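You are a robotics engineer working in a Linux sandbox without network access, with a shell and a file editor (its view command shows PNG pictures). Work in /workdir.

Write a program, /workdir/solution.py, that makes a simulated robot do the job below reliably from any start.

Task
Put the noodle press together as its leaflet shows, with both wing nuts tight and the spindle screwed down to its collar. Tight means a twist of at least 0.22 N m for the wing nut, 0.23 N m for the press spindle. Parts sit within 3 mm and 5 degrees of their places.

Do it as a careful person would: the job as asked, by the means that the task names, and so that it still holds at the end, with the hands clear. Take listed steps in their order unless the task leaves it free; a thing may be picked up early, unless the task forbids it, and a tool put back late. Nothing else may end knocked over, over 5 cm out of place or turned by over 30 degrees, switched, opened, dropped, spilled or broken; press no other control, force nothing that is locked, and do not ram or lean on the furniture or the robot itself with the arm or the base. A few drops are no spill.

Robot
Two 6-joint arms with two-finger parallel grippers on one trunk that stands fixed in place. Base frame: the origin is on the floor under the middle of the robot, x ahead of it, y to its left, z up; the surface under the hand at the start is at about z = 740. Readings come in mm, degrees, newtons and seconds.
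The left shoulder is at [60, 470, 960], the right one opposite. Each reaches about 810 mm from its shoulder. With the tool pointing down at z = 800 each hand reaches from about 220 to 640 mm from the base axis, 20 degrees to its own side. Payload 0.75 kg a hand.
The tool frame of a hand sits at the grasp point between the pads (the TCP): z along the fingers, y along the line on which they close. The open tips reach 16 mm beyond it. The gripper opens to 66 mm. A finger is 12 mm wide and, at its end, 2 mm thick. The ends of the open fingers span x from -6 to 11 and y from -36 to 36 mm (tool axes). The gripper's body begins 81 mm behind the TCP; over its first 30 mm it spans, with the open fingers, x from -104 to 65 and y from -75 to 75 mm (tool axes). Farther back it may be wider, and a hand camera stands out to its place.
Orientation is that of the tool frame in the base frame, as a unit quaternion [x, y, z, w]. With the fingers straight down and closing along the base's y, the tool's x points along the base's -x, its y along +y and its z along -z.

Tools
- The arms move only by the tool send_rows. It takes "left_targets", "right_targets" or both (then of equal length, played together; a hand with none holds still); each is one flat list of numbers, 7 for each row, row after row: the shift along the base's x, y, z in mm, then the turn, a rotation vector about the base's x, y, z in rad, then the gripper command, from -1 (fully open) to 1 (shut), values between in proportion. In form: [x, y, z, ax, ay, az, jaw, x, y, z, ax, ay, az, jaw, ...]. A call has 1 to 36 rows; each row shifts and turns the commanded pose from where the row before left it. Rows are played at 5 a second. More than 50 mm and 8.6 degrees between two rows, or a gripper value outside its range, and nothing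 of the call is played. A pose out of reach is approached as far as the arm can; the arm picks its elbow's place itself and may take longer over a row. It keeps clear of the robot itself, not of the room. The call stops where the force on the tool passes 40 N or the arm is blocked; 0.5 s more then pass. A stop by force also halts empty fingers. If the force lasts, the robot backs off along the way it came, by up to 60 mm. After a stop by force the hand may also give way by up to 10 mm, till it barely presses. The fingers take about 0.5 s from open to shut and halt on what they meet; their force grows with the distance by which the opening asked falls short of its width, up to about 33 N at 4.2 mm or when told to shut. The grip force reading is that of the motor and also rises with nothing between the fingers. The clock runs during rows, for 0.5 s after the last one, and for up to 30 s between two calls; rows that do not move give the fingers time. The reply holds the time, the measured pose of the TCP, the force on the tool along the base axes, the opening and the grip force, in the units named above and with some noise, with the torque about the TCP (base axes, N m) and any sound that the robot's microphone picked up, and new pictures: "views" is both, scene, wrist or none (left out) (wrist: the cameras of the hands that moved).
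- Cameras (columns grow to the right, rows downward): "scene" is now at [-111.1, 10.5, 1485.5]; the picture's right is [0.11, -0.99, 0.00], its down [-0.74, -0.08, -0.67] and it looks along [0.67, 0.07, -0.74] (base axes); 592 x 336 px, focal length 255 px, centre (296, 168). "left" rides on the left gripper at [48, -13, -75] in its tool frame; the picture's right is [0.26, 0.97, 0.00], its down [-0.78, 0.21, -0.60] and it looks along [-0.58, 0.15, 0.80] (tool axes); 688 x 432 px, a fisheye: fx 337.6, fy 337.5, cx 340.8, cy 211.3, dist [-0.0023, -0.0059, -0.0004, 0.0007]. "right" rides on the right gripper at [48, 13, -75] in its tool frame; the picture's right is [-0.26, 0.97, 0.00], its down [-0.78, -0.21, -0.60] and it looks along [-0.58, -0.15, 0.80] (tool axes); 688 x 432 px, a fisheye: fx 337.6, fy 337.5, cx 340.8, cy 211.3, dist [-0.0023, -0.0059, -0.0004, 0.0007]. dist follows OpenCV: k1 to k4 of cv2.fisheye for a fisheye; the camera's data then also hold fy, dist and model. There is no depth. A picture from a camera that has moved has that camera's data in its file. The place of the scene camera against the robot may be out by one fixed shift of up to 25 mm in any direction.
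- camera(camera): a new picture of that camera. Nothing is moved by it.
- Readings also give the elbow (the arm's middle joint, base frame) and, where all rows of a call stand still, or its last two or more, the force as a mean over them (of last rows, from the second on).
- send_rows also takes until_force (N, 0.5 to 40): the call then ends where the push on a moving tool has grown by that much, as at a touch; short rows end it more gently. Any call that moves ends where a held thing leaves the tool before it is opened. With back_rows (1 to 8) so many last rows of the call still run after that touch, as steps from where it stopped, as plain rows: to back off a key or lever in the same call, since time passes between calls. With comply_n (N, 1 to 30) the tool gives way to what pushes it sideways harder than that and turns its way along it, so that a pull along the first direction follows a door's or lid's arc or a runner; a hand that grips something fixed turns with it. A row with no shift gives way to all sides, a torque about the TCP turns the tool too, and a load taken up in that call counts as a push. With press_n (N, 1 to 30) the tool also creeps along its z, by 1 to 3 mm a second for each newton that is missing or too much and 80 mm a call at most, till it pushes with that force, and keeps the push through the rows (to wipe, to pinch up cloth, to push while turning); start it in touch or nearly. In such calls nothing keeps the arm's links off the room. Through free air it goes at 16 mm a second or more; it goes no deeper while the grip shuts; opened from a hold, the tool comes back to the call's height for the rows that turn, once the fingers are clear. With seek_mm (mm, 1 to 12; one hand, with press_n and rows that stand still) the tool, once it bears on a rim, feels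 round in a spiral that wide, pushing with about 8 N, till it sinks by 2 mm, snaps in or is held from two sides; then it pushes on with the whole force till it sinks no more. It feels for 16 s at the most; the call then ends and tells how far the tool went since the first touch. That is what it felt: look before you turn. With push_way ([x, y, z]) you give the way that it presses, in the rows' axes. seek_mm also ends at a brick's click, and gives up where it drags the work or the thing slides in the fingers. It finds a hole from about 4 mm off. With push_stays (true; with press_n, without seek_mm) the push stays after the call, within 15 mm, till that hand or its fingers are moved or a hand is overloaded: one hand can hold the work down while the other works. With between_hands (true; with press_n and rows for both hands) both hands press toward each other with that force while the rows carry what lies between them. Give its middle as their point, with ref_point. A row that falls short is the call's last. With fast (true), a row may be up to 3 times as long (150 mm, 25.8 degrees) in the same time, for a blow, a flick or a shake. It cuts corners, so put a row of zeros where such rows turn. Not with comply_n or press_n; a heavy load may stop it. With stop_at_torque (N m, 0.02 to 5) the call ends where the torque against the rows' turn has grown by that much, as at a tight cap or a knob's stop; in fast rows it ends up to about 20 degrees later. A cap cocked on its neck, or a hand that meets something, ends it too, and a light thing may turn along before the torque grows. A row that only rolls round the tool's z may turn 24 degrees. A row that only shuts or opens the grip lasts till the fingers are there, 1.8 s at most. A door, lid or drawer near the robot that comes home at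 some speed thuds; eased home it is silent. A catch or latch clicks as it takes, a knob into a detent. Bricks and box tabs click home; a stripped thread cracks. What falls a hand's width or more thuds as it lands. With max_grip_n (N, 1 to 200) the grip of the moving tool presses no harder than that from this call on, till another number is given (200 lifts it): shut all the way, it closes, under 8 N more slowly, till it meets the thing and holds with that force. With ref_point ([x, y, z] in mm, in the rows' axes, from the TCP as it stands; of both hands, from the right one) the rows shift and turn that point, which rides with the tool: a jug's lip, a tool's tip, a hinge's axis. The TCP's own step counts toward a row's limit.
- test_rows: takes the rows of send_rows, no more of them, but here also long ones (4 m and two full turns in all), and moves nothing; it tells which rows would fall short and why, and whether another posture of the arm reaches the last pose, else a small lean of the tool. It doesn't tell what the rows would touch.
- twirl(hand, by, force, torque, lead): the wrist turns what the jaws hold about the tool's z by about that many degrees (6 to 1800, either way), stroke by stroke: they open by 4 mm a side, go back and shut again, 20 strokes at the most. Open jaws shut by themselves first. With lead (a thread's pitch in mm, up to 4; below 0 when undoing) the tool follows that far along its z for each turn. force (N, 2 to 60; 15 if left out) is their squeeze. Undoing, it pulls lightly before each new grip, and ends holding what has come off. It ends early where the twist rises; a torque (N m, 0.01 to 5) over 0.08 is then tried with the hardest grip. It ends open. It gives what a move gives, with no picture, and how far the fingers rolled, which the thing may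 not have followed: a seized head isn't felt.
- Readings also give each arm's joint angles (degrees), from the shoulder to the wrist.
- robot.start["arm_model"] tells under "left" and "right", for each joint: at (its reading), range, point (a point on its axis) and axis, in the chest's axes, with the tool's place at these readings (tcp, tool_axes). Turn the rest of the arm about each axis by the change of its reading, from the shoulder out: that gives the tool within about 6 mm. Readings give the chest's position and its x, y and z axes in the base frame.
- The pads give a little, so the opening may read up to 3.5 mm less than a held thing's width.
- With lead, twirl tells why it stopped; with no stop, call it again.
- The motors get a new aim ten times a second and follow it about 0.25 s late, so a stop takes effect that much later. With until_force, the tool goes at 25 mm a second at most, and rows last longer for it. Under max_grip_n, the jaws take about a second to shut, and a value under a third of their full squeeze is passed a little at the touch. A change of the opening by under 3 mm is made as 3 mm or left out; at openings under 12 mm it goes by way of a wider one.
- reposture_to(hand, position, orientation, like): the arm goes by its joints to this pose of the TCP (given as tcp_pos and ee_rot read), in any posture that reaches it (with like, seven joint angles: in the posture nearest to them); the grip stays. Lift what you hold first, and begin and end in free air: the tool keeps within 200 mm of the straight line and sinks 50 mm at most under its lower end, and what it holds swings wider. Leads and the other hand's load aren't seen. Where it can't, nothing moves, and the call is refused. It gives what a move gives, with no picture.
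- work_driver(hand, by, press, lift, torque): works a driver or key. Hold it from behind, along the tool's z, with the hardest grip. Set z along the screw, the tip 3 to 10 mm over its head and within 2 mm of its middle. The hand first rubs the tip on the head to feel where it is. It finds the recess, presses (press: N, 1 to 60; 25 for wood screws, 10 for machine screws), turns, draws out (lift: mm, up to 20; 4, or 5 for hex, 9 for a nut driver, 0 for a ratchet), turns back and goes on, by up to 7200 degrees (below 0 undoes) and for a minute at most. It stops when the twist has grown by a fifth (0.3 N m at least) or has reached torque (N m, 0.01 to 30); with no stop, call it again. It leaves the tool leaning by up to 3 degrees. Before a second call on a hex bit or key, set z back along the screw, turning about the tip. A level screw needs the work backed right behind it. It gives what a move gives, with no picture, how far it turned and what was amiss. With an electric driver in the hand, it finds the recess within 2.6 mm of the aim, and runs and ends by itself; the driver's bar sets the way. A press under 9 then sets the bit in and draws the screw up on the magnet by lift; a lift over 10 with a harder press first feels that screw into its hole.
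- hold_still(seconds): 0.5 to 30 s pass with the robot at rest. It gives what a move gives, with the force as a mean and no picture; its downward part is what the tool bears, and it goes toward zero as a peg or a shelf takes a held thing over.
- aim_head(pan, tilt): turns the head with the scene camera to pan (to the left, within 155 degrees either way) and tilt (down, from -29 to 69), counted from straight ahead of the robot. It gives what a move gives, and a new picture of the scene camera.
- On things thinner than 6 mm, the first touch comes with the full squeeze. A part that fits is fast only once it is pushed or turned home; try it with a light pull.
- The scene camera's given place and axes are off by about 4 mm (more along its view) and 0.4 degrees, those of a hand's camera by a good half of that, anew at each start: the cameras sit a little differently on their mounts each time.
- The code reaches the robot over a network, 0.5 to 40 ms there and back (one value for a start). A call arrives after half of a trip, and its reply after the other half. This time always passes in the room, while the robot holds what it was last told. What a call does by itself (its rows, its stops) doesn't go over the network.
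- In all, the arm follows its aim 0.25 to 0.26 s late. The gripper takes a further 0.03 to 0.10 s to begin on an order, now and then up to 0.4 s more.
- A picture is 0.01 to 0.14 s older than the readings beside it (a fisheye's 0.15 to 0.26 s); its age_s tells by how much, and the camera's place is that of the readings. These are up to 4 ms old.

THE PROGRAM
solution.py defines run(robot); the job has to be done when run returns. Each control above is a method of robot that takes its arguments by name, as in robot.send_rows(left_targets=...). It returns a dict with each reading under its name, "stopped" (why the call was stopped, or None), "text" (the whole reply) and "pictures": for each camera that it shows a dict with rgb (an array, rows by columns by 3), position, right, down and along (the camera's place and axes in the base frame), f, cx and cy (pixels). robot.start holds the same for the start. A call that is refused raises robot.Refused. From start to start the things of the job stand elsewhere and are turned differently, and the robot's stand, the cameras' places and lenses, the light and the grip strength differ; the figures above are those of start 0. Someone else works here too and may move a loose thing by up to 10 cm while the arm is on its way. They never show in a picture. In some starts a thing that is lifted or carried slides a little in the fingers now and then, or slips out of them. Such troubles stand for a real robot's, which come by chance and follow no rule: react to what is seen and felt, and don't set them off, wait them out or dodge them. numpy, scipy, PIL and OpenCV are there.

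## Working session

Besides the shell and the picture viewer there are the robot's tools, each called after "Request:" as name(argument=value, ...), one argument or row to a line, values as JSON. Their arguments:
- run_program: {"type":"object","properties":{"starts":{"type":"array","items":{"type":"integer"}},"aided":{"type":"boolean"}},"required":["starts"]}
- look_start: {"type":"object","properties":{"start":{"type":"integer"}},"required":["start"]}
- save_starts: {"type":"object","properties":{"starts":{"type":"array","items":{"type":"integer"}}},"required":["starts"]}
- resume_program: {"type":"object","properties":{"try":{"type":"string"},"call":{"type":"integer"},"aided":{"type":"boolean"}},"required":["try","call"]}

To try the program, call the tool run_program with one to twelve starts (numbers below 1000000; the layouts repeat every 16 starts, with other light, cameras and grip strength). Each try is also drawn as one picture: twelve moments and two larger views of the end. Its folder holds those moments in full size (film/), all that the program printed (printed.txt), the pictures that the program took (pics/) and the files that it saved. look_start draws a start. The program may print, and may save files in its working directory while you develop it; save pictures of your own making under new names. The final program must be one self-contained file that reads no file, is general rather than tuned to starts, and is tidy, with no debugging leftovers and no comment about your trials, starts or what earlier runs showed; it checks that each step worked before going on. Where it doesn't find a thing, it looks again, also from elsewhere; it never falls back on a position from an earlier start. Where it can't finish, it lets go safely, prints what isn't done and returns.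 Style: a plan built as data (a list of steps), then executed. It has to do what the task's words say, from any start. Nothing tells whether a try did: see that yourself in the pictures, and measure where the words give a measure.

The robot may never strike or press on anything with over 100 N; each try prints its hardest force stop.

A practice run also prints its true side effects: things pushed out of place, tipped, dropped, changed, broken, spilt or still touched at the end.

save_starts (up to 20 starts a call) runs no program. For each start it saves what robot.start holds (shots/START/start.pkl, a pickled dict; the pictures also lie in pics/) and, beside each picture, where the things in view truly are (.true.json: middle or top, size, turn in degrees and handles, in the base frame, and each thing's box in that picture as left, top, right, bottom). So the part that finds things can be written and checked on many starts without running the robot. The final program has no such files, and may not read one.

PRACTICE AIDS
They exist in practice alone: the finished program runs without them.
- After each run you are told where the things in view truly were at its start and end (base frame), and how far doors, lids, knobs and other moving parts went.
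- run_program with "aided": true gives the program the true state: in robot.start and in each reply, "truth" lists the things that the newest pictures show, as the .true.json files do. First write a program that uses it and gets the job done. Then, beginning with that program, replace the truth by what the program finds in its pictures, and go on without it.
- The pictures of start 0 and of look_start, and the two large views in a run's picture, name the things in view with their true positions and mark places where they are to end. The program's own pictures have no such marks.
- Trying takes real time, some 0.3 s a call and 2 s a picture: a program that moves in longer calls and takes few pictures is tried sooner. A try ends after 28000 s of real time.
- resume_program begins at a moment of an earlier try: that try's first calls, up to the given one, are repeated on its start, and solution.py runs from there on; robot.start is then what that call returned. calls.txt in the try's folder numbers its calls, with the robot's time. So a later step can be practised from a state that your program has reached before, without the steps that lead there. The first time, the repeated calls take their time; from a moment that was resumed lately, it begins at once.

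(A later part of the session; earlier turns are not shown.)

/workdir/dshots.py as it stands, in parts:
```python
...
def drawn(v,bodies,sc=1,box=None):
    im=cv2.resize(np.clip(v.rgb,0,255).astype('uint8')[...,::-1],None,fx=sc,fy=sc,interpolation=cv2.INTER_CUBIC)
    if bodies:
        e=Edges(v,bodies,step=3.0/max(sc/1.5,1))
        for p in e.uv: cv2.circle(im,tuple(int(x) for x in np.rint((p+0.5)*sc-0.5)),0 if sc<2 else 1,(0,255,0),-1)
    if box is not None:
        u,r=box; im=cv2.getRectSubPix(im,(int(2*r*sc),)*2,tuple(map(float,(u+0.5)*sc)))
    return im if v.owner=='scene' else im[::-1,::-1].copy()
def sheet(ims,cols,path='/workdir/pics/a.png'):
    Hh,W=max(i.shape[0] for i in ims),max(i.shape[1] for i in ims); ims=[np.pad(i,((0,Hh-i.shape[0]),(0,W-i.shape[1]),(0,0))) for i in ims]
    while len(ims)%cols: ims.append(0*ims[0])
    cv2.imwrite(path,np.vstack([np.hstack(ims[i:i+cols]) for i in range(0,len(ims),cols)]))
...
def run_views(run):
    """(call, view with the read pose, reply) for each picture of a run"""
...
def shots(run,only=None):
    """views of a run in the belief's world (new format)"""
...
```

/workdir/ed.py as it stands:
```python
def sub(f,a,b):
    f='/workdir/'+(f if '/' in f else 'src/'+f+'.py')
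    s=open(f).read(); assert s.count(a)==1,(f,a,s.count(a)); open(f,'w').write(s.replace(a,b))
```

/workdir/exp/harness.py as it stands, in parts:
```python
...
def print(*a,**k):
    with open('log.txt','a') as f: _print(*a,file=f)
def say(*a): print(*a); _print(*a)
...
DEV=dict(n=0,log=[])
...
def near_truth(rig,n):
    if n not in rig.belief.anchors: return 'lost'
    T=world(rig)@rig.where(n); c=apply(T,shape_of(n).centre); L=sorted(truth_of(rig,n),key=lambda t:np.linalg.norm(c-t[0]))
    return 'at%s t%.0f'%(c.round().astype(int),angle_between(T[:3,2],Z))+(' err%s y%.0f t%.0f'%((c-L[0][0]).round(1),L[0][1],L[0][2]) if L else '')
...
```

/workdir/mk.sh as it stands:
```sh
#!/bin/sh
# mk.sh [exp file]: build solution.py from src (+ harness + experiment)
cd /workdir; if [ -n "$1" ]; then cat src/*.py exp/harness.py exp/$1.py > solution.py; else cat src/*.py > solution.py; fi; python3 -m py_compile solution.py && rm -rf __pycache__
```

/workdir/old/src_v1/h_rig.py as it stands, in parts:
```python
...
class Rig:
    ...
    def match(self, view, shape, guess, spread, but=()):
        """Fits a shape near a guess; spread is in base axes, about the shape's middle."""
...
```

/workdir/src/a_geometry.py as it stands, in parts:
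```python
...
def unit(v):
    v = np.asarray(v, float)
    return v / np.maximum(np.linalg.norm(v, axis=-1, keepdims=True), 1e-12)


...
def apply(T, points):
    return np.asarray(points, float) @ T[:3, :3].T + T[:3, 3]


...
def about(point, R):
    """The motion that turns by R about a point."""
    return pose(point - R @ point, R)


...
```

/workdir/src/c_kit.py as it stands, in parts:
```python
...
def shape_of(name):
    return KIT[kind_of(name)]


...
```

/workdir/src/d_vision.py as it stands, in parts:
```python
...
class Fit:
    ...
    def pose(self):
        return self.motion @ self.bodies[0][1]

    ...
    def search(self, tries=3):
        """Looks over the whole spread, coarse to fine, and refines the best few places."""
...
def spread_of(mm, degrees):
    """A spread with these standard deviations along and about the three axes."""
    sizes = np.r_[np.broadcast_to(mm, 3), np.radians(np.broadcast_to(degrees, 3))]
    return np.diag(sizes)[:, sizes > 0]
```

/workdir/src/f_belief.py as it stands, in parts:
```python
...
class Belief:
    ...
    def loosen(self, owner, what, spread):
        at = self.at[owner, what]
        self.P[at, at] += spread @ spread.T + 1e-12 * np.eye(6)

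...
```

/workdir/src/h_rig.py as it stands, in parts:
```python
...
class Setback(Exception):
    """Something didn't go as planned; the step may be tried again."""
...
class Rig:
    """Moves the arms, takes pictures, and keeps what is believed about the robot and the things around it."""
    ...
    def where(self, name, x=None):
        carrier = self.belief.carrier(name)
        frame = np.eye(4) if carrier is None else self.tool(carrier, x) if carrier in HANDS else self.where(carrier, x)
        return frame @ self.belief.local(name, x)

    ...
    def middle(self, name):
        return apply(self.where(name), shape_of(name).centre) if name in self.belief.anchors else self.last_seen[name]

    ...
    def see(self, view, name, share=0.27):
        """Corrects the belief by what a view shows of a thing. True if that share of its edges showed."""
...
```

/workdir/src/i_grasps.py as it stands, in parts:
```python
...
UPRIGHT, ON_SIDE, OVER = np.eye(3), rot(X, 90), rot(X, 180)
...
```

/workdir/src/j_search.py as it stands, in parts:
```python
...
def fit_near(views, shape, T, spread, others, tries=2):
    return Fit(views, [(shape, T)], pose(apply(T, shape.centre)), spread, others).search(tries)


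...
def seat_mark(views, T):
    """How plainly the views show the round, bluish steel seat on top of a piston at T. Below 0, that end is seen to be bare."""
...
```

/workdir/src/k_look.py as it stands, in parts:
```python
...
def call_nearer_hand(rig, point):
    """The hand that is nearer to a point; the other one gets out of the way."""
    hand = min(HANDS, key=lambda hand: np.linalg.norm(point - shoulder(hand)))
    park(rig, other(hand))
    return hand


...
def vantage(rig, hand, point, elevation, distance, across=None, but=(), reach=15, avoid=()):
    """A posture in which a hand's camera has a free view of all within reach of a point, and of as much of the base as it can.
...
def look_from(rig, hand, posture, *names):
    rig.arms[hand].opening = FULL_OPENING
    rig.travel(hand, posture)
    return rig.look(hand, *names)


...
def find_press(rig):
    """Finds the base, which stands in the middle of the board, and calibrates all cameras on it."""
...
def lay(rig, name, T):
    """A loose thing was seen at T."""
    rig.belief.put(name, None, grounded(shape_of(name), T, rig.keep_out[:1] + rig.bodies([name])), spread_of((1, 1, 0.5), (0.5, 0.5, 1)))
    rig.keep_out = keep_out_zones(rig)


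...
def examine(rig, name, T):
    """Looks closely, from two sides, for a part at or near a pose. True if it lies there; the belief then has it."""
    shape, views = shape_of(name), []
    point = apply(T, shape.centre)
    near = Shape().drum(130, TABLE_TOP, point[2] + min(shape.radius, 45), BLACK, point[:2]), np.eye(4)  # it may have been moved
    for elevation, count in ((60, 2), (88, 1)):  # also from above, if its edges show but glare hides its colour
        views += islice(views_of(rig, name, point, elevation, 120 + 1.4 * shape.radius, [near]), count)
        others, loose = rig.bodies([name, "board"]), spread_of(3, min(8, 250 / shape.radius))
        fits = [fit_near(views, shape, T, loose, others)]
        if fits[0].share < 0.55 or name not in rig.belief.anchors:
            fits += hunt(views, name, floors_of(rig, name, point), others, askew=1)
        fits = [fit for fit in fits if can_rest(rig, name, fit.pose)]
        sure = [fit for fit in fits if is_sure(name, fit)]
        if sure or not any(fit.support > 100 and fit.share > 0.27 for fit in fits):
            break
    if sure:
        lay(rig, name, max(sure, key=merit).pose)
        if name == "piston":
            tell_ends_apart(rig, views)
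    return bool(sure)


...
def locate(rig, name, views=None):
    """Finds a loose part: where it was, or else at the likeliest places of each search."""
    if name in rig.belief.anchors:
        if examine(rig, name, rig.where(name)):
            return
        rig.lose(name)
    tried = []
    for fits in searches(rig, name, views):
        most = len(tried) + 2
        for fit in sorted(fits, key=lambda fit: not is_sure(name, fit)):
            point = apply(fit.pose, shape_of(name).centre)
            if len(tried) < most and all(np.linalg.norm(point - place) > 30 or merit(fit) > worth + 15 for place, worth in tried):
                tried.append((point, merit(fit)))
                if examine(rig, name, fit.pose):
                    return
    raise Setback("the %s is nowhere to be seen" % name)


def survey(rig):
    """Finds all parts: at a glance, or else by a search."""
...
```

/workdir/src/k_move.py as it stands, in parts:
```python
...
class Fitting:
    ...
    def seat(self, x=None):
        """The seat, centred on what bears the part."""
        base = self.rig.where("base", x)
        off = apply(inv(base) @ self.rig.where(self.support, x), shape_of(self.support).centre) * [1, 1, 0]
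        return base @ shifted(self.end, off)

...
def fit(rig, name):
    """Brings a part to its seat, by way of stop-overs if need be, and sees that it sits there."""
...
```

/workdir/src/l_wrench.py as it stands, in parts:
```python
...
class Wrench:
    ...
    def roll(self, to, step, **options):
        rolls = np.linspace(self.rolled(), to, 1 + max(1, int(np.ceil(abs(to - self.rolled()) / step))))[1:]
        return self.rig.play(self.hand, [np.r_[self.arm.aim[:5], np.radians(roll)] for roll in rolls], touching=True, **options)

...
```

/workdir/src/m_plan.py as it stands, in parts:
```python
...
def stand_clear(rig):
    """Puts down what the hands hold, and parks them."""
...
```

```bash
cd /workdir; grep -n "misses\|last_seen" src/*.py; sed -n '/^class Rig/,/def call/p' src/h_rig.py
```

```text
src/h_rig.py:112:        self.last_seen = {}  # for each part that is missing, a point near which it should be
src/h_rig.py:113:        self.misses = []  # (hand, tool pose) of the grasps that failed
src/h_rig.py:141:        return apply(self.where(name), shape_of(name).centre) if name in self.belief.anchors else self.last_seen[name]
src/h_rig.py:149:        self.last_seen[name] = self.middle(name)
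src/i_grasps.py:161:        for hand, missed in rig.misses:
src/j_layout.py:34:    if name in rig.last_seen:
src/k_look.py:188:    near = rig.last_seen.get(name)
src/k_move.py:89:        rig.misses.append((hand, target(0)))
class Rig:
    """Moves the arms, takes pictures, and keeps what is believed about the robot and the things around it."""

    def __init__(self, robot):
        self.robot, self.reply = robot, robot.start
        self.arms = {hand: Arm(hand, robot.start) for hand in HANDS}
        self.belief = Belief()
        self.keep_out = []  # (shape, pose) of spaces that the arms stay out of
        self.last_seen = {}  # for each part that is missing, a point near which it should be
        self.misses = []  # (hand, tool pose) of the grasps that failed

    def call(self, name, **arguments):
```

```bash
cd /workdir; grep -n "vain" src/*.py; diff -rq src old/src_final3; cmp solution.py old/solution_final3.py && echo same
```

```text
Files src/d_vision.py and old/src_final3/d_vision.py differ
same
```

```bash
cd /workdir; python3 - <<'E'
from ed import sub
sub('h_rig','''        self.misses = []  # (hand, tool pose) of the grasps that failed
''','''        self.misses = []  # (hand, tool pose) of the grasps that failed
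        self.vain_searches = 0  # since a part was last found
''')
sub('k_look','''    """Looks closely, from two sides, for a part at or near a pose. True if it lies there; the belief then has it."""
''','''    """Looks closely, from two sides, for a part at or near a pose. True if it lies there; the belief then has it.

    Glare may hide a part, so the views are from another height after a vain search, and there are more if only its edges show.
    """
''')
sub('k_look','''    for elevation, count in ((60, 2), (88, 1)):  # also from above, if its edges show but glare hides its colour
''','''    for elevation, count in zip(np.roll((60, 88, 38), rig.vain_searches), (2, 1, 1)):
''')
sub('k_look','''fit.support > 100 and fit.share > 0.27 for fit in fits''','''fit.support > 80 and fit.share > 0.27 for fit in fits''')
sub('k_look','''    if sure:
        lay(rig''','''    if sure:
        rig.vain_searches = 0
        lay(rig''')
sub('k_look','''    raise Setback("the %s is nowhere to be seen" % name)
''','''    rig.vain_searches += 1
    raise Setback("the %s is nowhere to be seen" % name)
''')
E
cat > exp/glare2.py <<'E'
def main(robot):
    rig=Rig(robot); find_press(rig); survey(rig)
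    for v in (0,1,2):
      for n in ('die','piston','nut left','nut right'):
        c=DEV['n']; rig.vain_searches=v
        try: locate(rig,n); say(v,n,DEV['n']-c,near_truth(rig,n))
        except Setback as e: say(v,n,e)
    stand_clear(rig)
E
./mk.sh glare2
```

```text
(no output)
```

Request:
run_program(
  starts=[1054,1057,1030],
  aided=true,
)

```text
start 1054: the program ran to its end; ended at 339 s after 85 calls; force stops 0; side effects: none; picture: runs/068_start1054/film.png
truly, at the start (base frame, mm): cradle plate middle [385.0, 322.0, 759.0], turned -85.0 degrees; noodle die middle [326.0, 77.0, 760.0], turned -18.0 degrees; press barrel middle [531.0, 398.0, 777.0], turned -179.0 degrees; piston middle [622.0, 334.0, 781.0], turned 162.0 degrees; spacer sleeve middle [577.0, -207.0, 807.0], turned -90.0 degrees; spacer sleeve middle [577.0, -257.0, 807.0], turned -90.0 degrees; cross bar middle [554.0, 266.0, 760.0], turned 81.0 degrees; wing nut middle [460.0, -389.0, 750.0], turned 97.0 degrees; wing nut middle [399.0, -45.0, 761.0], turned -86.0 degrees; press spindle middle [577.0, -315.0, 803.0], turned 0.0 degrees; press base middle [507.0, -10.0, 857.0], turned -90.0 degrees; noodle press board middle [507.0, -10.0, 746.0], turned -90.0 degrees
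truly, at the end (base frame, mm): cradle plate middle [385.0, 322.0, 759.0], turned -85.0 degrees; noodle die middle [326.0, 77.0, 760.0], turned -18.0 degrees; press barrel middle [531.0, 398.0, 777.0], turned -179.0 degrees; piston middle [622.0, 334.0, 781.0], turned 162.0 degrees; spacer sleeve middle [577.0, -207.0, 807.0], turned -90.0 degrees; spacer sleeve middle [577.0, -257.0, 807.0], turned -90.0 degrees; cross bar middle [554.0, 266.0, 760.0], turned 81.0 degrees; wing nut middle [460.0, -389.0, 750.0], turned 97.0 degrees; wing nut middle [399.0, -45.0, 761.0], turned -86.0 degrees; press spindle middle [577.0, -315.0, 803.0], turned 0.0 degrees; drying stand middle [577.0, -265.0, 775.0], turned -90.0 degrees
0 die 4 at[325  77 760] t25 err[-1.5 -0.2  0.4] y-18 t25
0 piston 5 at[622 335 781] t0 err[-0.4  1.  -0.2] y162 t0
0 nut left 6 at[399 -44 761] t90 err[0.4 1.  0.1] y-86 t90
0 nut right 6 at[ 459 -390  750] t86 err[-0.5 -0.6  0.2] y97 t88
1 die 5 at[324  76 761] t25 err[-1.5 -0.8  0.7] y-18 t25
1 piston 5 at[622 336 781] t180 err[ 0.5  2.  -0. ] y162 t0
1 nut left 5 at[399 -44 761] t90 err[0.2 1.2 0. ] y-86 t90
1 nut right 4 at[ 459 -392  750] t87 err[-1. -3. -0.] y97 t88
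2 die 5 at[325  77 760] t25 err[-1.2 -0.1  0.5] y-18 t25
2 piston 5 at[622 335 781] t0 err[ 0.3  1.5 -0.1] y162 t0
2 nut left 5 at[399 -45 761] t90 err[0.1 0.2 0.1] y-86 t90
2 nut right 6 at[ 459 -390  751] t85 err[-1.4 -1.   0.5] y97 t88
real 538 s, cpu 125, calls 85, 305 MB

start 1057: the program ran to its end; ended at 526 s after 120 calls; force stops 0; side effects: none; picture: runs/068_start1057/film.png
truly, at the start (base frame, mm): cradle plate middle [242.0, 340.0, 759.0], turned -90.0 degrees; noodle die middle [419.0, 301.0, 764.0], turned 91.0 degrees; press barrel middle [332.0, 516.0, 765.0], turned -6.0 degrees; piston middle [467.0, 412.0, 781.0], turned 126.0 degrees; spacer sleeve middle [427.0, -107.0, 807.0], turned -90.0 degrees; spacer sleeve middle [427.0, -157.0, 807.0], turned -90.0 degrees; cross bar middle [332.0, 340.0, 760.0], turned -90.0 degrees; wing nut middle [240.0, -21.0, 761.0], turned 90.0 degrees; wing nut middle [329.0, -55.0, 761.0], turned 120.0 degrees; press spindle middle [427.0, -215.0, 803.0], turned 0.0 degrees; press base middle [357.0, 90.0, 857.0], turned -90.0 degrees; noodle press board middle [357.0, 90.0, 746.0], turned -90.0 degrees; drying stand middle [427.0, -165.0, 775.0], turned -90.0 degrees; staff t-shirt middle [524.0, 622.0, 784.0], its own corners (two of the hem, then the upper outer ends) [[430.0, 614.0, 744.0], [535.0, 641.0, 742.0], [444.0, 493.0, 752.0], [454.0, 682.0, 741.0]], the middle of its top edge [635.0, 590.0, 745.0], 12% lying open; noodle press leaflet middle [653.0, 194.0, 873.0], turned -88.0 degrees
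truly, at the end (base frame, mm): cradle plate middle [242.0, 340.0, 759.0], turned -90.0 degrees; noodle die middle [419.0, 301.0, 764.0], turned 91.0 degrees; press barrel middle [332.0, 516.0, 765.0], turned -6.0 degrees; piston middle [467.0, 412.0, 781.0], turned 126.0 degrees; spacer sleeve middle [427.0, -107.0, 807.0], turned -90.0 degrees; spacer sleeve middle [427.0, -157.0, 807.0], turned -90.0 degrees; cross bar middle [332.0, 340.0, 760.0], turned -90.0 degrees; wing nut middle [240.0, -21.0, 761.0], turned 90.0 degrees; wing nut middle [329.0, -55.0, 761.0], turned 120.0 degrees; press spindle middle [427.0, -215.0, 803.0], turned 0.0 degrees; staff t-shirt middle [524.0, 622.0, 784.0], its own corners (two of the hem, then the upper outer ends) [[430.0, 614.0, 744.0], [535.0, 641.0, 742.0], [444.0, 493.0, 752.0], [454.0, 682.0, 741.0]], the middle of its top edge [635.0, 590.0, 745.0], 12% lying open; drying stand middle [427.0, -165.0, 775.0], turned -90.0 degrees; press base middle [357.0, 90.0, 857.0], turned -90.0 degrees
0 die 6 at[419 301 764] t0 err[0.5 0.1 0. ] y91 t0
0 piston 6 at[467 413 781] t0 err[ 0.2  0.8 -0.1] y126 t0
0 nut left 6 at[244 -19 762] t88 err[3.8 2.3 0.5] y90 t90
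0 nut right 4 at[334 -56 761] t90 err[ 5.2 -1.   0.2] y120 t90
1 die 6 at[419 301 764] t0 err[ 0.4 -0.2  0.1] y91 t0
1 piston 5 at[467 413 781] t0 err[ 0.1  1.  -0.1] y126 t0
1 nut left the press has shifted
1 nut right 4 at[333 -55 761] t90 err[4.2 0.  0.2] y120 t90
2 die 5 at[420 301 764] t0 err[0.7 0.2 0. ] y91 t0
2 piston 4 at[468 411 783] t6 err[ 0.7 -0.9  1.7] y126 t0
2 nut left 5 at[243 -21 761] t90 err[ 2.6 -0.2  0.2] y90 t90
2 nut right 4 at[333 -55 761] t90 err[3.7 0.4 0.1] y120 t90
real 813 s, cpu 247, calls 120, 505 MB

start 1030: the program ran to its end; ended at 331 s after 81 calls; force stops 0; side effects: none; picture: runs/068_start1030/film.png
truly, at the start (base frame, mm): cradle plate middle [392.0, 190.0, 759.0], turned -90.0 degrees; noodle die middle [638.0, 237.0, 764.0], turned 146.0 degrees; press barrel middle [524.0, 344.0, 777.0], turned 110.0 degrees; piston middle [562.0, 265.0, 781.0], turned -90.0 degrees; spacer sleeve middle [577.0, -257.0, 807.0], turned -90.0 degrees; spacer sleeve middle [577.0, -307.0, 807.0], turned -90.0 degrees; cross bar middle [482.0, 190.0, 760.0], turned -90.0 degrees; press spindle middle [577.0, -365.0, 803.0], turned 0.0 degrees; press base middle [507.0, -60.0, 857.0], turned -90.0 degrees; noodle press board middle [507.0, -60.0, 746.0], turned -90.0 degrees
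truly, at the end (base frame, mm): cradle plate middle [392.0, 190.0, 759.0], turned -90.0 degrees; noodle die middle [638.0, 237.0, 764.0], turned 146.0 degrees; press barrel middle [524.0, 344.0, 777.0], turned 110.0 degrees; piston middle [562.0, 265.0, 781.0], turned -90.0 degrees; spacer sleeve middle [577.0, -257.0, 807.0], turned -90.0 degrees; spacer sleeve middle [577.0, -307.0, 807.0], turned -90.0 degrees; cross bar middle [482.0, 190.0, 760.0], turned -90.0 degrees; wing nut middle [674.0, -343.0, 761.0], turned 84.0 degrees; wing nut middle [648.0, -251.0, 761.0], turned 172.0 degrees; press spindle middle [577.0, -365.0, 803.0], turned 0.0 degrees; drying stand middle [577.0, -315.0, 775.0], turned -90.0 degrees
0 die 5 at[638 237 764] t0 err[0.4 0.5 0.2] y146 t0
0 piston 4 at[562 265 781] t0 err[ 0.5  0.3 -0.2] y-90 t0
0 nut left 5 at[ 649 -251  761] t90 err[ 0.8 -0.4  0.2] y172 t90
0 nut right 4 at[ 675 -342  761] t90 err[1.4 0.5 0.1] y84 t90
1 die 5 at[638 237 764] t0 err[0.4 0.2 0.1] y146 t0
1 piston 5 at[562 265 781] t0 err[ 0.4 -0.2 -0. ] y-90 t0
1 nut left 6 at[ 649 -252  761] t90 err[ 0.9 -0.6  0.2] y172 t90
1 nut right 5 at[ 675 -343  761] t90 err[ 1.  -0.4  0. ] y84 t90
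2 die 5 at[639 238 764] t0 err[0.5 0.5 0.2] y146 t0
2 piston 4 at[563 264 781] t0 err[ 0.8 -0.5 -0.2] y-90 t0
2 nut left 5 at[ 649 -251  761] t90 err[1.3 0.  0.2] y172 t90
2 nut right 4 at[ 675 -342  761] t90 err[1.3 0.6 0.2] y84 t90
real 533 s, cpu 120, calls 81, 308 MB
```

```bash
cd /workdir; grep -n -B22 -A8 "the press has shifted" src/h_rig.py; grep -n -B14 -A6 "shifted" runs/068_start1057/log.txt | cut -c1-260
```

```text
357-            return fit if fit.support > needed and fit.share > share and fit.z @ fit.z < 25 else None
358-
359-        view.found[name] = self.belief.observe(lambda x: inv(view.camera(x)) @ frame(x), measure) is not None
360-        self.place(view)
361-        return view.found[name]
362-
363-    def look(self, camera, *names):
364-        """Takes a picture, and corrects the belief by the base and by the named things in it."""
365-        view = self.picture(camera)
366-        self.see(view, "base")
367-        if view.missing["base"]:
368-            self.refind_base(view)
369-        for name in names:
370-            self.see(view, name)
371-        return view
372-
373-    def refind_base(self, view):
374-        """The base should show plainly in this view, and doesn't: looks for it farther and farther off."""
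375-        for mm in (8, 20, 45):
376-            self.jolted(mm)
377-            if self.see(view, "base"):
378-                break
379:        raise Setback("the press has shifted")
380-
381-
382-def other(hand):
383-    return HANDS[1 - HANDS.index(hand)]
80-    examine nut right True (4s)
81-0 nut right 4 at[334 -56 761] t90 err[ 5.2 -1.   0.2] y120 t90
82- #85 look left | base 0.58/184 z0.8 | board 0.40/20 z0.3 NO
83- #88 look left | base 0.71/146 z1.1 | board 0.77/38 z0.9
84-    hunt die 87/0.43[413 299 749] -17/0.27[412 299 747] 
85-    lay die at[419 301 764] t0 err[ 0.4 -0.2  0.1] y91 t0 dz2.7 
86-    examine die True 
87-1 die 6 at[419 301 764] t0 err[ 0.4 -0.2  0.1] y91 t0
88- #91 look left | base 0.60/143 z0.7 | board 0.65/62 z0.8
89- #93 look left | base 0.57/138 z0.3 | board 0.72/93 z1.3
90-    lay piston at[467 413 781] t0 err[ 0.1  1.  -0.1] y126 t0 dz3.5 
91-    lay piston at[467 413 781] t0 err[ 0.1  1.  -0.1] y126 t0 dz0.0 
92-    examine piston True 
93-1 piston 5 at[467 413 781] t0 err[ 0.1  1.  -0.1] y126 t0
94:1 nut left the press has shifted
95- #98 look right | base 0.46/150 z2.1 | board 0.46/24 z1.2 NO
96- #100 look right | base 0.55/30 z1.6 | board 0.43/14 z1.9 NO
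97-    hunt nut right 30/0.39[315 -62 760] -25/0.17[388 -88 766] 
98-    lay nut right at[333 -55 761] t90 err[4.2 0.  0.2] y120 t90 dz1.3 
99-    examine nut right True (3s)
100-1 nut right 4 at[333 -55 761] t90 err[4.2 0.  0.2] y120 t90
```

```bash
cd /workdir; cat dshots.py; cat exp/harness.py | head -120
```

```text
import pickle,glob,time
exec(''.join(open(f).read() for f in sorted(glob.glob('/workdir/src/*.py'))))
np.set_printoptions(precision=1,suppress=True,linewidth=200)
H=open('/workdir/exp/harness.py').read(); exec(H[H.index('NAMES='):H.index('DEV=')])
def load(run):
    out=[]
    for s in pickle.load(open('/workdir/runs/%s/shots.pkl'%run,'rb')):
        v=View(s['picture']); v.pose=s['pose']; v.owner=s['owner']; v.tag=s['tag']; v.truth=s['truth']; v.blockers=[]
        for h,((fore,tool),w) in s['arms'].items():
            upper=pose(shoulder(h),align(Z,fore[:3,3]-shoulder(h)))
            v.blockers+=[(sh,T,2.5) for sh,T in hand_bodies(tool,w)+[(LINK,fore),(LINK,upper)] if h!=v.owner or sh in FINGERS.values()]
        out.append(v)
    return out
def drawn(v,bodies,sc=1,box=None):
    im=cv2.resize(np.clip(v.rgb,0,255).astype('uint8')[...,::-1],None,fx=sc,fy=sc,interpolation=cv2.INTER_CUBIC)
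    if bodies:
        e=Edges(v,bodies,step=3.0/max(sc/1.5,1))
        for p in e.uv: cv2.circle(im,tuple(int(x) for x in np.rint((p+0.5)*sc-0.5)),0 if sc<2 else 1,(0,255,0),-1)
    if box is not None:
        u,r=box; im=cv2.getRectSubPix(im,(int(2*r*sc),)*2,tuple(map(float,(u+0.5)*sc)))
    return im if v.owner=='scene' else im[::-1,::-1].copy()
def sheet(ims,cols,path='/workdir/pics/a.png'):
    Hh,W=max(i.shape[0] for i in ims),max(i.shape[1] for i in ims); ims=[np.pad(i,((0,Hh-i.shape[0]),(0,W-i.shape[1]),(0,0))) for i in ims]
    while len(ims)%cols: ims.append(0*ims[0])
    cv2.imwrite(path,np.vstack([np.hstack(ims[i:i+cols]) for i in range(0,len(ims),cols)]))
def truths(V):
    tt={}; nuts=[]
    for v in V:
        tt.update({k:x for k,x in truth_things(v.truth).items() if not k.startswith('nut')})
        for t in v.truth:
            if t['name']=='wing nut':
                nuts=[n for n in nuts if np.linalg.norm(np.array(t['centre'])-n['centre'])>15]+[t]
    B=tt['base'][1]
    def floor(p):
        q=np.abs(apply(inv(B),p)); return np.where((q[:,0]<170)&(q[:,1]<370),752.,np.where((q[:,0]<230)&(q[:,1]<480),740.,np.nan))
    return tt,nuts,B,floor
import json
def run_views(run):
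    """(call, view with the read pose, reply) for each picture of a run"""
    L=pickle.load(open('/workdir/runs/%s/log.pkl'%run,'rb')); files=[f for f in sorted(glob.glob('/workdir/runs/%s/pics/*.png'%run)) if '/000_' not in f]; metas=[json.load(open(f[:-3]+'json')) for f in files]; out=[]
    for n,nm,a,r in L:
        for h,p in r.get('pictures',{}).items():
            k=min(range(len(files)),key=lambda k:np.abs(np.array(metas[k]['position'])-p['position']).sum())
            v=View(dict(p,rgb=cv2.imread(files[k])[...,::-1])); v.owner=h; v.truth=r.get('truth',[])
            v.blockers=[(sh,T,4) for sh,T in hand_bodies(pose(r[h+'_tcp_pos'],Rotation.from_quat(r[h+'_ee_rot']).as_matrix()),r[h+'_gripper_width'])[1:]] if h!='scene' else []
            out.append((n,v,r))
    return out
def shots(run,only=None):
    """views of a run in the belief's world (new format)"""
    files=[f for f in sorted(glob.glob('/workdir/runs/%s/pics/*.png'%run)) if '/000_' not in f]; metas=[json.load(open(f[:-3]+'json')) for f in files]; out={}
    for s in pickle.load(open('/workdir/runs/%s/shots.pkl'%run,'rb')):
        if only and s['n'] not in only: continue
        p=s['picture']; k=min(range(len(files)),key=lambda k:np.abs(np.array(metas[k]['position'])-p['position']).sum()+50*np.abs(np.array(metas[k]['along'])-p['along']).sum()+0.001*abs(int(files[k].split('/')[-1][:3] if files[k].split('/')[-1][3]=='_' else files[k].split('/')[-1][:4])-s['n']))
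        v=View(dict(p,rgb=cv2.imread(files[k])[...,::-1])); v.pose=s['pose']; v.owner=s['owner']; v.truth=s['truth']; v.blockers=[]; v.things=s['things']; v.world=s['world']; v.file=files[k]; v.n=s['n']
        for h,((fore,tool),w) in s['arms'].items():
            upper=pose(shoulder(h),align(Z,fore[:3,3]-shoulder(h)))
            v.blockers+=[(sh,T,2.5) for sh,T in hand_bodies(tool,w)+[(LINK,fore),(LINK,upper)] if h!=v.owner or sh in FINGERS.values()]
        out[s['n']]=v
    return out
def crop(v,p,r=60,size=240,bodies=()):
    im=drawn(v,bodies,2,(v.project(np.array(p,float)),r)); im=cv2.resize(im,(size,size),interpolation=cv2.INTER_CUBIC); cv2.putText(im,str(v.n),(3,14),0,0.5,(0,255,0),1); return im


# ---- development harness
import pickle, time, os, traceback
_print=print
def print(*a,**k):
    with open('log.txt','a') as f: _print(*a,file=f)
def say(*a): print(*a); _print(*a)
np.set_printoptions(precision=2, suppress=True, linewidth=200)
NAMES={'press base':'base','noodle press board':'board','drying stand':'stand','press spindle':'spindle','spacer sleeve':'sleeve','cradle plate':'cradle','cross bar':'bar','noodle die':'die','press barrel':'barrel','piston':'piston','wing nut':'nut'}
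def truth_things(things):
    out={}; multi={'sleeve':[],'nut':[]}
    for t in things:
        n=NAMES.get(t['name'])
        if not n: continue
        yaw=t['yaw']+90*(n in('base','board','stand','cradle','bar','spindle')); h=t['size'][2]
        T=pose(t['centre'],rot(Z,yaw)@rot(X,t['tilt']))@pose((0,0,-h/2 if n!='board' else 6))
        if t['tilt']==0 and n!='board': T[2,3]=t['foot_top_z'][0]
        if n in multi: multi[n].append(T)
        else: out[n]=(KIT[n],T)
    for n,L in multi.items():
        for side,T in zip(('left','right'),sorted(L,key=lambda T:-T[1,3])): out[n+' '+side]=(KIT[n],T)
    return out
DEV=dict(n=0,log=[])
_call=Rig.call
def call(self,name,**a):
    if time.time()-DEV.setdefault('t0',time.time())>DEV.get('limit',4500): raise TimeoutError('real time')
    r=_call(self,name,**a); DEV['n']+=1
    if r.get('truth'): DEV['truth']=r['truth']
    DEV['log'].append((DEV['n'],name,a,{k:(v if k!='pictures' else {c:{x:y for x,y in p.items() if x!='rgb'} for c,p in v.items()}) for k,v in r.items()}))
    if r['stopped'] or 'out of reach' in r['text']: print(' #%d'%DEV['n'],name,'STOPPED',r['stopped'],[l for l in r['text'].split('\n') if 'reach' in l])
    snd=[l for l in r['text'].split('\n') if 'sound' in l or 'heard' in l]
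    if snd: print(' #%d'%DEV['n'],snd)
    return r
Rig.call=call
def overlay(rig,view,tag=''):
    im=cv2.resize(np.clip(view.rgb,0,255).astype('uint8')[...,::-1],None,fx=2,fy=2,interpolation=cv2.INTER_CUBIC)
    e=Edges(view,rig.bodies())
    if len(e):
        off,q=e.match(1.5)
        for p,o,qq in zip(e.uv,off,q): cv2.circle(im,tuple(int(x) for x in np.rint((p+0.5)*2-0.5)),1,(0,255,0) if qq*np.exp(-o*o/2)>0.3 else (255,0,255),-1)
    cv2.imwrite('ov%03d%s.jpg'%(DEV['n'],tag),im if view.owner=='scene' else im[::-1,::-1],[1,88])
def fs(f): return 'none' if f is None else '%.2f/%.0f z%.1f'%(f.share,f.support,np.linalg.norm(f.z))
def ps(T,ref=None):
    if ref is not None: T=inv(ref)@T
    return '%s %s'%(T[:3,3].round(1),np.degrees(rotvec(T)).round(1))
def truth_of(rig,name):
    return [(t['centre'],t['yaw'],t['tilt']) for t in DEV.get('truth',[]) if NAMES.get(t['name'])==kind_of(name)]
_search=Fit.search
def search(self,*a,**k):
    f=_search(self,*a,**k); DEV['fit']=fs(f); return f
Fit.search=search
_see=Rig.see
def see(self,view,name,**k):
    r=_see(self,view,name,**k); view.__dict__.setdefault('tried',{})[name]=DEV['fit']
    if k: print('    refind',name,r,DEV['fit'],near_truth(self,name))
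    return r
Rig.see=see
_look=Rig.look
def look(self,camera,*names):
    v=_look(self,camera,*names); DEV['n']+=camera=='scene'; keep(self,v); s=' #%d look %s'%(DEV['n'],camera)
    for n,f in v.tried.items():
        s+=' | %s %s%s'%(n,f,'' if v.found[n] else ' NO')
        if n not in('base','board'): s+=' '+near_truth(self,n)
    print(s); overlay(self,v); return v
Rig.look=look
def world(rig):
    """shift from belief world to true world"""
    b=[t for t in DEV.get('truth',[]) if t['name']=='noodle press board']
    if b: DEV['board']=np.array(b[0]['centre'],float)+6*Z
    return pose(DEV['board'])@inv(rig.where('board')) if 'board' in DEV else np.eye(4)
def near_truth(rig,n):
    if n not in rig.belief.anchors: return 'lost'
    T=world(rig)@rig.where(n); c=apply(T,shape_of(n).centre); L=sorted(truth_of(rig,n),key=lambda t:np.linalg.norm(c-t[0]))
    return 'at%s t%.0f'%(c.round().astype(int),angle_between(T[:3,2],Z))+(' err%s y%.0f t%.0f'%((c-L[0][0]).round(1),L[0][1],L[0][2]) if L else '')
_settle=Rig.settle
def settle(self,hand,goal,within=1.2,tries=5,back=Z):
    errs=[]
    for _ in range(tries+1):
        d=difference(goal,self.tool(hand)); errs.append('%.1f|%.0f'%(np.linalg.norm(d[:3]-(d[:3]@back)*back),-d[:3]@back))
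        if _==tries: ok=False; break
        ok=_settle(self,hand,goal,within,1,back)
        if ok: break
    print('    settle',' '.join(errs)); return ok
Rig.settle=settle
def checkpoint(rig,tag,**extra):
    st={k:v for k,v in rig.__dict__.items() if k not in('robot','reply','keep_out','arms','belief')}
    pickle.dump(dict(st=st,arms={h:a.__dict__ for h,a in rig.arms.items()} if 0 else {h:{k:v for k,v in a.__dict__.items() if k!='lens'} for h,a in rig.arms.items()},lens={h:a.lens.__dict__ for h,a in rig.arms.items()},belief=rig.belief.__dict__,n=DEV['n'],board=DEV.get('board'),extra=extra),open('cp_%s.pkl'%tag,'wb'))
    print('CHECKPOINT',tag,'call',DEV['n'],'clock',rig.reply['clock'])
def restore(robot,path):
    c=pickle.load(open('/workdir/runs/'+path,'rb')); now=robot.start; robot.start=pickle.load(open('/workdir/shots/0/start.pkl','rb')); rig=Rig(robot); robot.start=rig.reply=now; rig.__dict__.update(c['st'])
    for h,d in c['arms'].items(): rig.arms[h].__dict__.update(d); rig.arms[h].lens.__dict__.update(c['lens'][h])
    for h,a in rig.arms.items():
        q=read_joints(h,robot.start)
        if np.abs(q-a.q).max()>0.02: a.q=a.aim=q; say('RESYNCED',h)
    rig.belief.__dict__.update(c['belief']); DEV['n']=c['n']; rig.keep_out=keep_out_zones(rig)
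    if c.get('board') is not None: DEV['board']=c['board']
    return rig,c['extra']
def tell(p):
    G=p.grasp['tool']; a,b=p.start@G,p.end@G; pt=apply(G,PAD)
    return '%s %s %.1f%s pt%s w%.0f take %.0f/%.0f put %.0f/%.0f'%(p.name,p.hand[0],p.cost,' fall%.0f'%p.fall if p.fall is not None else ' VIA%s'%p.end[:3,3].round().astype(int),pt.round().astype(int),p.grasp['width'],angle_between(a[:3,2],-Z),yaw_of(-a[:3,2]),angle_between(b[:3,2],-Z),yaw_of(-b[:3,2]))
def trace(cls,name,after):
    f=getattr(cls,name) if cls else globals()[name]
    def g(*a,**k):
        t=time.process_time(); r=f(*a,**k); t=time.process_time()-t; print('   ',name,after(r,*a,**k),'(%.0fs)'%t if t>3 else ''); return r
    setattr(cls,name,g) if cls else globals().__setitem__(name,g)
trace(Fitting,'enter',lambda r,s,feeling:'%s feel=%s off %s'%(r,feeling,ps(s.offset())))
trace(Fitting,'lower',lambda r,s:ps(s.offset())+' ASTRAY'*(not r))
trace(Fitting,'line_up',lambda r,s:'%s doubt %.2f'%(ps(s.offset()),s.doubt()[0]))
trace(Rig,'gauge',lambda r,s,v:fs(r))
trace(None,'plan_carry',lambda r,*a:'PLAN '+tell(r))
trace(None,'take',lambda r,rig,p:'width %.1f grip off %s'%(rig.arms[p.hand].width,ps(rig.grip(p.hand)@p.grasp['tool'])))
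trace(None,'hunt',lambda r,v,n,*a,**k:n+' '+' '.join('%.0f/%.2f%s'%(merit(f),f.share,f.pose[:3,3].round().astype(int)) for f in r[:1]+r[-1:]))
trace(None,'lay',lambda r,rig,n,T:n+' '+near_truth(rig,n)+' dz%.1f'%(rig.where(n)[2,3]-T[2,3]))
trace(None,'examine',lambda r,rig,n,p:'%s %s'%(n,r))
trace(None,'seen_in_seat',lambda r,rig,n:'%s %s %s'%(n,r and ps(rig.where(n),seat_of(rig,n)),near_truth(rig,n)))
trace(None,'easiest',lambda r,rig,n,b:'%s %.1f'%(n,r))
def wstate(W):
    rig,h=W.rig,W.hand; arm=W.arm
    return 'roll %.1f tq %.2f w%.0f tool %s F%s'%(np.degrees(arm.q[5]),W.twist(),arm.width,(rig.tool(h)[:3,3]-W.tool(np.degrees(arm.q[5]))[:3,3]).round(1),np.round(rig.reply[h+'_contact_force']))
```

```bash
cd /workdir; sed -n 325,362p src/h_rig.py; cat > t51.py <<'E'
exec(open('/workdir/dshots.py').read())
import re
# seat marks of standing pistons, per view, with the elevation
rows=[]
for f in sorted(glob.glob('/workdir/runs/0[4-6]*/shots.pkl')):
    run=f.split('/')[-2]
    if len(glob.glob('/workdir/runs/%s/pics/*.png'%run))<12: continue
    log=open('/workdir/runs/%s/log.txt'%run).read().split('\n'); looks=[]; P=[]; last=''
    for l in log:
        m=re.match(r' #(\d+) look (\w+)',l)
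        if m: looks.append(int(m[1]))
        if 'lay piston' in l: last=l
        if 'examine piston True' in l:
            m=re.search(r' t(\d+) err.* t(\d+)',last)
            if m and abs(int(m[2])-90)>60: P.append((looks[-2:],int(m[1]),int(m[2])))
    if not P: continue
    V=shots(run,{n for p in P for n in p[0]})
    for ns,bel,tr in P:
        vs=[V[n] for n in ns if n in V]
        if not vs or 'piston' not in vs[-1].things: continue
        th=vs[-1].things; others=[(shape_of(k),T) for k,T in th.items() if k not in('board','piston')]
        T=th['piston']
        if abs(T[2,2])<0.5: continue
        if T[2,2]<0: T=T@about(29*Z,OVER)
        fit=fit_near(vs,shape_of('piston'),T,spread_of(3,5),others)
        if fit.share<0.4: continue
        T=fit.pose
        print(run,ns,'believed',bel,'true',tr,[(int(np.degrees(np.arcsin(unit(v.pose[:3,3]-apply(T,58*Z))[2]))),int(np.linalg.norm(v.pose[:3,3]-apply(T,58*Z))),round(float(seat_mark([v],T)),3)) for v in vs],flush=True)
E
timeout 500 python3 t51.py
```

```text
        return self.place(view)

    def place(self, view):
        view.pose = view.camera(self.belief.x)
        view.blockers = [(shape, T, 2.5) for hand in HANDS for shape, T in self.arm_bodies(hand)
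                         if hand != view.owner or shape in FINGERS.values()]
        return view

    def gauge(self, view):
        """Corrects the place of a hand's camera by the outline of its own, empty fingers."""
        hand = view.owner

        def measure(spread):
            fit = Fit([view], hand_bodies(self.tool(hand), self.arms[hand].width)[1:], self.tool(hand), spread).search()
            return fit if fit.share > 0.5 else None

        view.blockers = []
        fit = self.belief.observe(lambda x: inv(view.camera(x)) @ self.tool(hand, x), measure)
        self.place(view)
        return fit

    def see(self, view, name, share=0.27):
        """Corrects the belief by what a view shows of a thing. True if that share of its edges showed."""
        shape, held = shape_of(name), self.belief.carrier(name) in HANDS
        needed = 25 if name in ("base", "board") else 5 if held and self.belief.carrier(name) != view.owner else 10

        def frame(x):
            return self.where(name, x) @ pose(shape.centre)

        def measure(spread):
            fit = (LoadFit if held else Fit)([view], [(shape, self.where(name))], frame(None), spread, self.bodies([name])).search()
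            view.missing[name] = fit.expected > 80 and fit.share < 0.2
            return fit if fit.support > needed and fit.share > share and fit.z @ fit.z < 25 else None

        view.found[name] = self.belief.observe(lambda x: inv(view.camera(x)) @ frame(x), measure) is not None
        self.place(view)
        return view.found[name]

040_start32 [150, 153] believed 0 true 0 [(56, 150, 0.029), (53, 146, 0.0)]
040_start50 [141, 144] believed 0 true 0 [(53, 151, 0.077), (54, 151, 0.0)]
040_start50 [196, 198] believed 10 true 0 [(55, 153, 0.016), (55, 150, 0.027)]
040_start50 [221, 223] believed 7 true 0 [(55, 155, 0.02), (55, 147, 0.047)]
040_start50 [243, 245] believed 8 true 0 [(54, 153, 0.018), (55, 151, 0.05)]
040_start50 [480, 483] believed 6 true 0 [(69, 147, 0.07), (69, 145, 0.112)]
040_start52 [155, 158] believed 0 true 0 [(55, 149, 0.123), (69, 142, 0.15)]
040_start55 [158, 160] believed 0 true 0 [(55, 141, 0.039), (56, 187, 0.024)]
040_start61 [135, 138] believed 0 true 0 [(54, 150, 0.044), (53, 145, 0.0)]
041_start49 [266, 269] believed 0 true 0 [(53, 153, 0.075), (68, 147, 0.181)]
041_start57 [251, 253] believed 0 true 0 [(53, 149, 0.0), (54, 149, 0.0)]
043_start65 [138, 141] believed 0 true 0 [(53, 146, 0.092), (67, 144, -0.01)]
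043_start66 [1360, 1363] believed 0 true 0 [(55, 145, 0.029), (54, 145, 0.0)]
043_start70 [160, 163] believed 0 true 0 [(54, 151, 0.062), (68, 150, 0.035)]
043_start73 [169, 171] believed 0 true 0 [(54, 149, 0.002), (54, 146, 0.003)]
043_start74 [163, 166] believed 0 true 0 [(53, 146, 0.15), (67, 146, 0.096)]
050_start82 [142, 145] believed 0 true 0 [(53, 146, 0.084), (55, 145, 0.015)]
050_start86 [232, 235] believed 0 true 0 [(53, 149, 0.048), (69, 148, 0.031)]
050_start89 [142, 144] believed 0 true 0 [(53, 149, 0.0), (53, 147, 0.0)]
050_start93 [174, 177] believed 0 true 0 [(54, 149, 0.0), (69, 144, 0.0)]
050_start94 [135, 138] believed 0 true 0 [(55, 143, 0.07), (69, 182, 0.025)]
051_start100 [159, 162] believed 0 true 0 [(52, 153, 0.0), (69, 152, 0.126)]
051_start87 [154, 157] believed 0 true 0 [(53, 142, 0.046), (56, 191, 0.004)]
051_start89 [165, 167] believed 0 true 0 [(54, 148, 0.0), (54, 147, 0.0)]
051_start93 [177, 180] believed 0 true 0 [(55, 149, 0.056), (68, 145, 0.05)]
051_start97 [137, 140] believed 0 true 0 [(55, 145, 0.128), (67, 139, 0.121)]
052_start101 [202, 204] believed 0 true 0 [(54, 151, 0.067), (53, 151, 0.035)]
052_start102 [189, 192] believed 0 true 0 [(54, 146, -0.02), (68, 145, 0.0)]
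052_start103 [140, 142] believed 0 true 0 [(53, 141, 0.013), (56, 196, 0.015)]
052_start104 [158, 160] believed 0 true 0 [(54, 141, 0.004), (55, 147, 0.001)]
052_start109 [160, 163] believed 0 true 0 [(53, 148, 0.045), (54, 146, 0.029)]
052_start110 [157, 160] believed 0 true 0 [(54, 143, 0.0), (70, 180, 0.052)]
053_start111 [144, 147] believed 0 true 0 [(54, 148, 0.042), (54, 146, 0.067)]
053_start112 [148, 151] believed 0 true 0 [(53, 149, 0.074), (55, 147, 0.16)]
053_start113 [134, 137] believed 0 true 0 [(54, 148, 0.156), (68, 142, 0.186)]
053_start115 [170, 173] believed 0 true 0 [(43, 146, 0.089), (69, 144, 0.069)]
053_start119 [271, 273] believed 0 true 0 [(54, 143, 0.0), (55, 192, 0.0)]
053_start122 [175, 178] believed 0 true 0 [(55, 138, 0.059), (67, 141, 0.018)]
056_start127 [136, 139] believed 0 true 0 [(55, 145, 0.072), (54, 144, 0.011)]
056_start130 [167, 170] believed 0 true 0 [(54, 149, 0.076), (53, 147, 0.012)]
056_start131 [145, 148] believed 0 true 0 [(42, 149, 0.0), (69, 144, 0.0)]
056_start133 [151, 153] believed 0 true 0 [(56, 138, 0.024), (55, 141, 0.0)]
056_start142 [169, 172] believed 0 true 0 [(54, 145, 0.091), (69, 186, 0.046)]
066_start1043 [55, 58] believed 0 true 0 [(43, 156, 0.04), (69, 148, 0.071)]
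066_start1054 [51, 54] believed 0 true 0 [(54, 149, 0.024), (70, 187, 0.024)]
068_start1030 [30, 32] believed 0 true 0 [(54, 145, 0.0), (69, 143, 0.0)]
068_start1030 [48, 51] believed 0 true 0 [(44, 148, 0.0), (44, 187, 0.0)]
068_start1030 [69, 71] believed 0 true 0 [(88, 139, 0.154), (87, 139, 0.095)]
068_start1054 [29, 32] believed 0 true 0 [(54, 150, 0.076), (69, 146, 0.061)]
068_start1054 [52, 54] believed 180 true 0 [(31, 197, -0.019), (31, 155, -0.015)]
068_start1054 [71, 73] believed 0 true 0 [(88, 143, 0.168), (87, 142, 0.134)]
068_start1057 [69, 72] believed 0 true 0 [(54, 150, -0.013), (68, 145, 0.111)]
068_start1057 [91, 93] believed 0 true 0 [(45, 189, 0.0), (33, 254, -0.026)]
068_start1057 [107, 109] believed 6 true 0 [(87, 143, 0.071), (88, 142, 0.125)]
```

```bash
cd /workdir; python3 - <<'E'
from ed import sub
sub('k_look','''    """Finds out which end of the piston has the seat. If it lies, a hand looks at both."""
    flips, axis = (np.eye(4), about(29 * Z, OVER)), rig.where("piston")[:3, 2]
    for side in (1, -1) if abs(axis[2]) < 0.5 else ():
        point = rig.middle("piston") + 42 * side * axis
        hand = call_nearer_hand(rig, point)
        views.append(look_from(rig, hand, vantage(rig, hand, point, 35, 130, np.cross(axis, Z)), "board"))
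        rig.belief.loosen("piston", "pose", spread_of(2, 2))
        rig.see(views[-1], "piston")
    lay(rig, "piston", max((rig.where("piston") @ flip for flip in flips), key=lambda T: seat_mark(views, T)))
''','''    """Finds out which end of the piston has the seat. If it lies, a hand looks at both; if it stands and none shows, from above."""
    flips, axis = (np.eye(4), about(29 * Z, OVER)), rig.where("piston")[:3, 2]

    def mark(flip):
        return seat_mark(views, rig.where("piston") @ flip)

    if abs(axis[2]) < 0.5:
        looks = [(42 * side * axis, 35, np.cross(axis, Z)) for side in (1, -1)]
    else:
        looks = [(29 * Z, 88, None)] if max(map(mark, flips)) < 0.03 else []
    for offset, elevation, across in looks:
        point = rig.middle("piston") + offset
        hand = call_nearer_hand(rig, point)
        views.append(look_from(rig, hand, vantage(rig, hand, point, elevation, 130, across), "board"))
        rig.belief.loosen("piston", "pose", spread_of(2, 2))
        rig.see(views[-1], "piston")
    lay(rig, "piston", rig.where("piston") @ max(flips, key=mark))
''')
E
python3 - <<'E'
exec(open('/workdir/dshots.py').read())
V=run_views('068_start1057')
ims=[drawn(v,()) for n,v,r in V if 94<=n<=97]
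print([(n,v.pose[:3,3]) for n,v,r in V if 94<=n<=97])
sheet(ims,2)
E
```

```text
[(96, array([ 257.2, -159.9,  872.2]))]
```

View /workdir/pics/a.png

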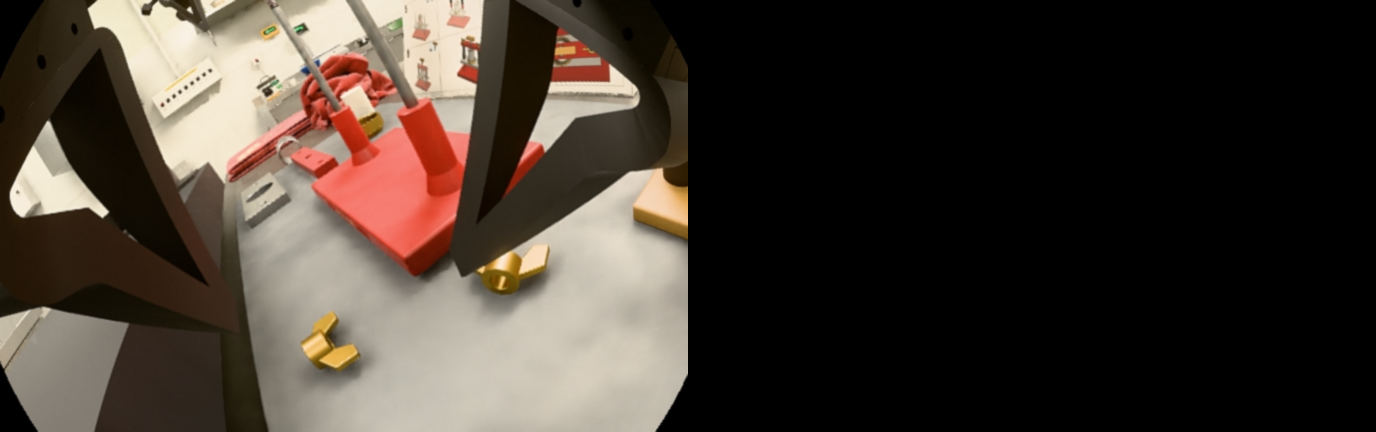

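```bash
cd /workdir; cat > exp/glare3.py <<'E'
def main(robot):
    rig=Rig(robot); find_press(rig); survey(rig)
    for v in (0,1):
        n='piston'; c=DEV['n']; rig.vain_searches=v
        try: locate(rig,n); say(v,n,DEV['n']-c,near_truth(rig,n))
        except Setback as e: say(v,n,e)
    stand_clear(rig)
E
./mk.sh glare3
```

```text
(no output)
```

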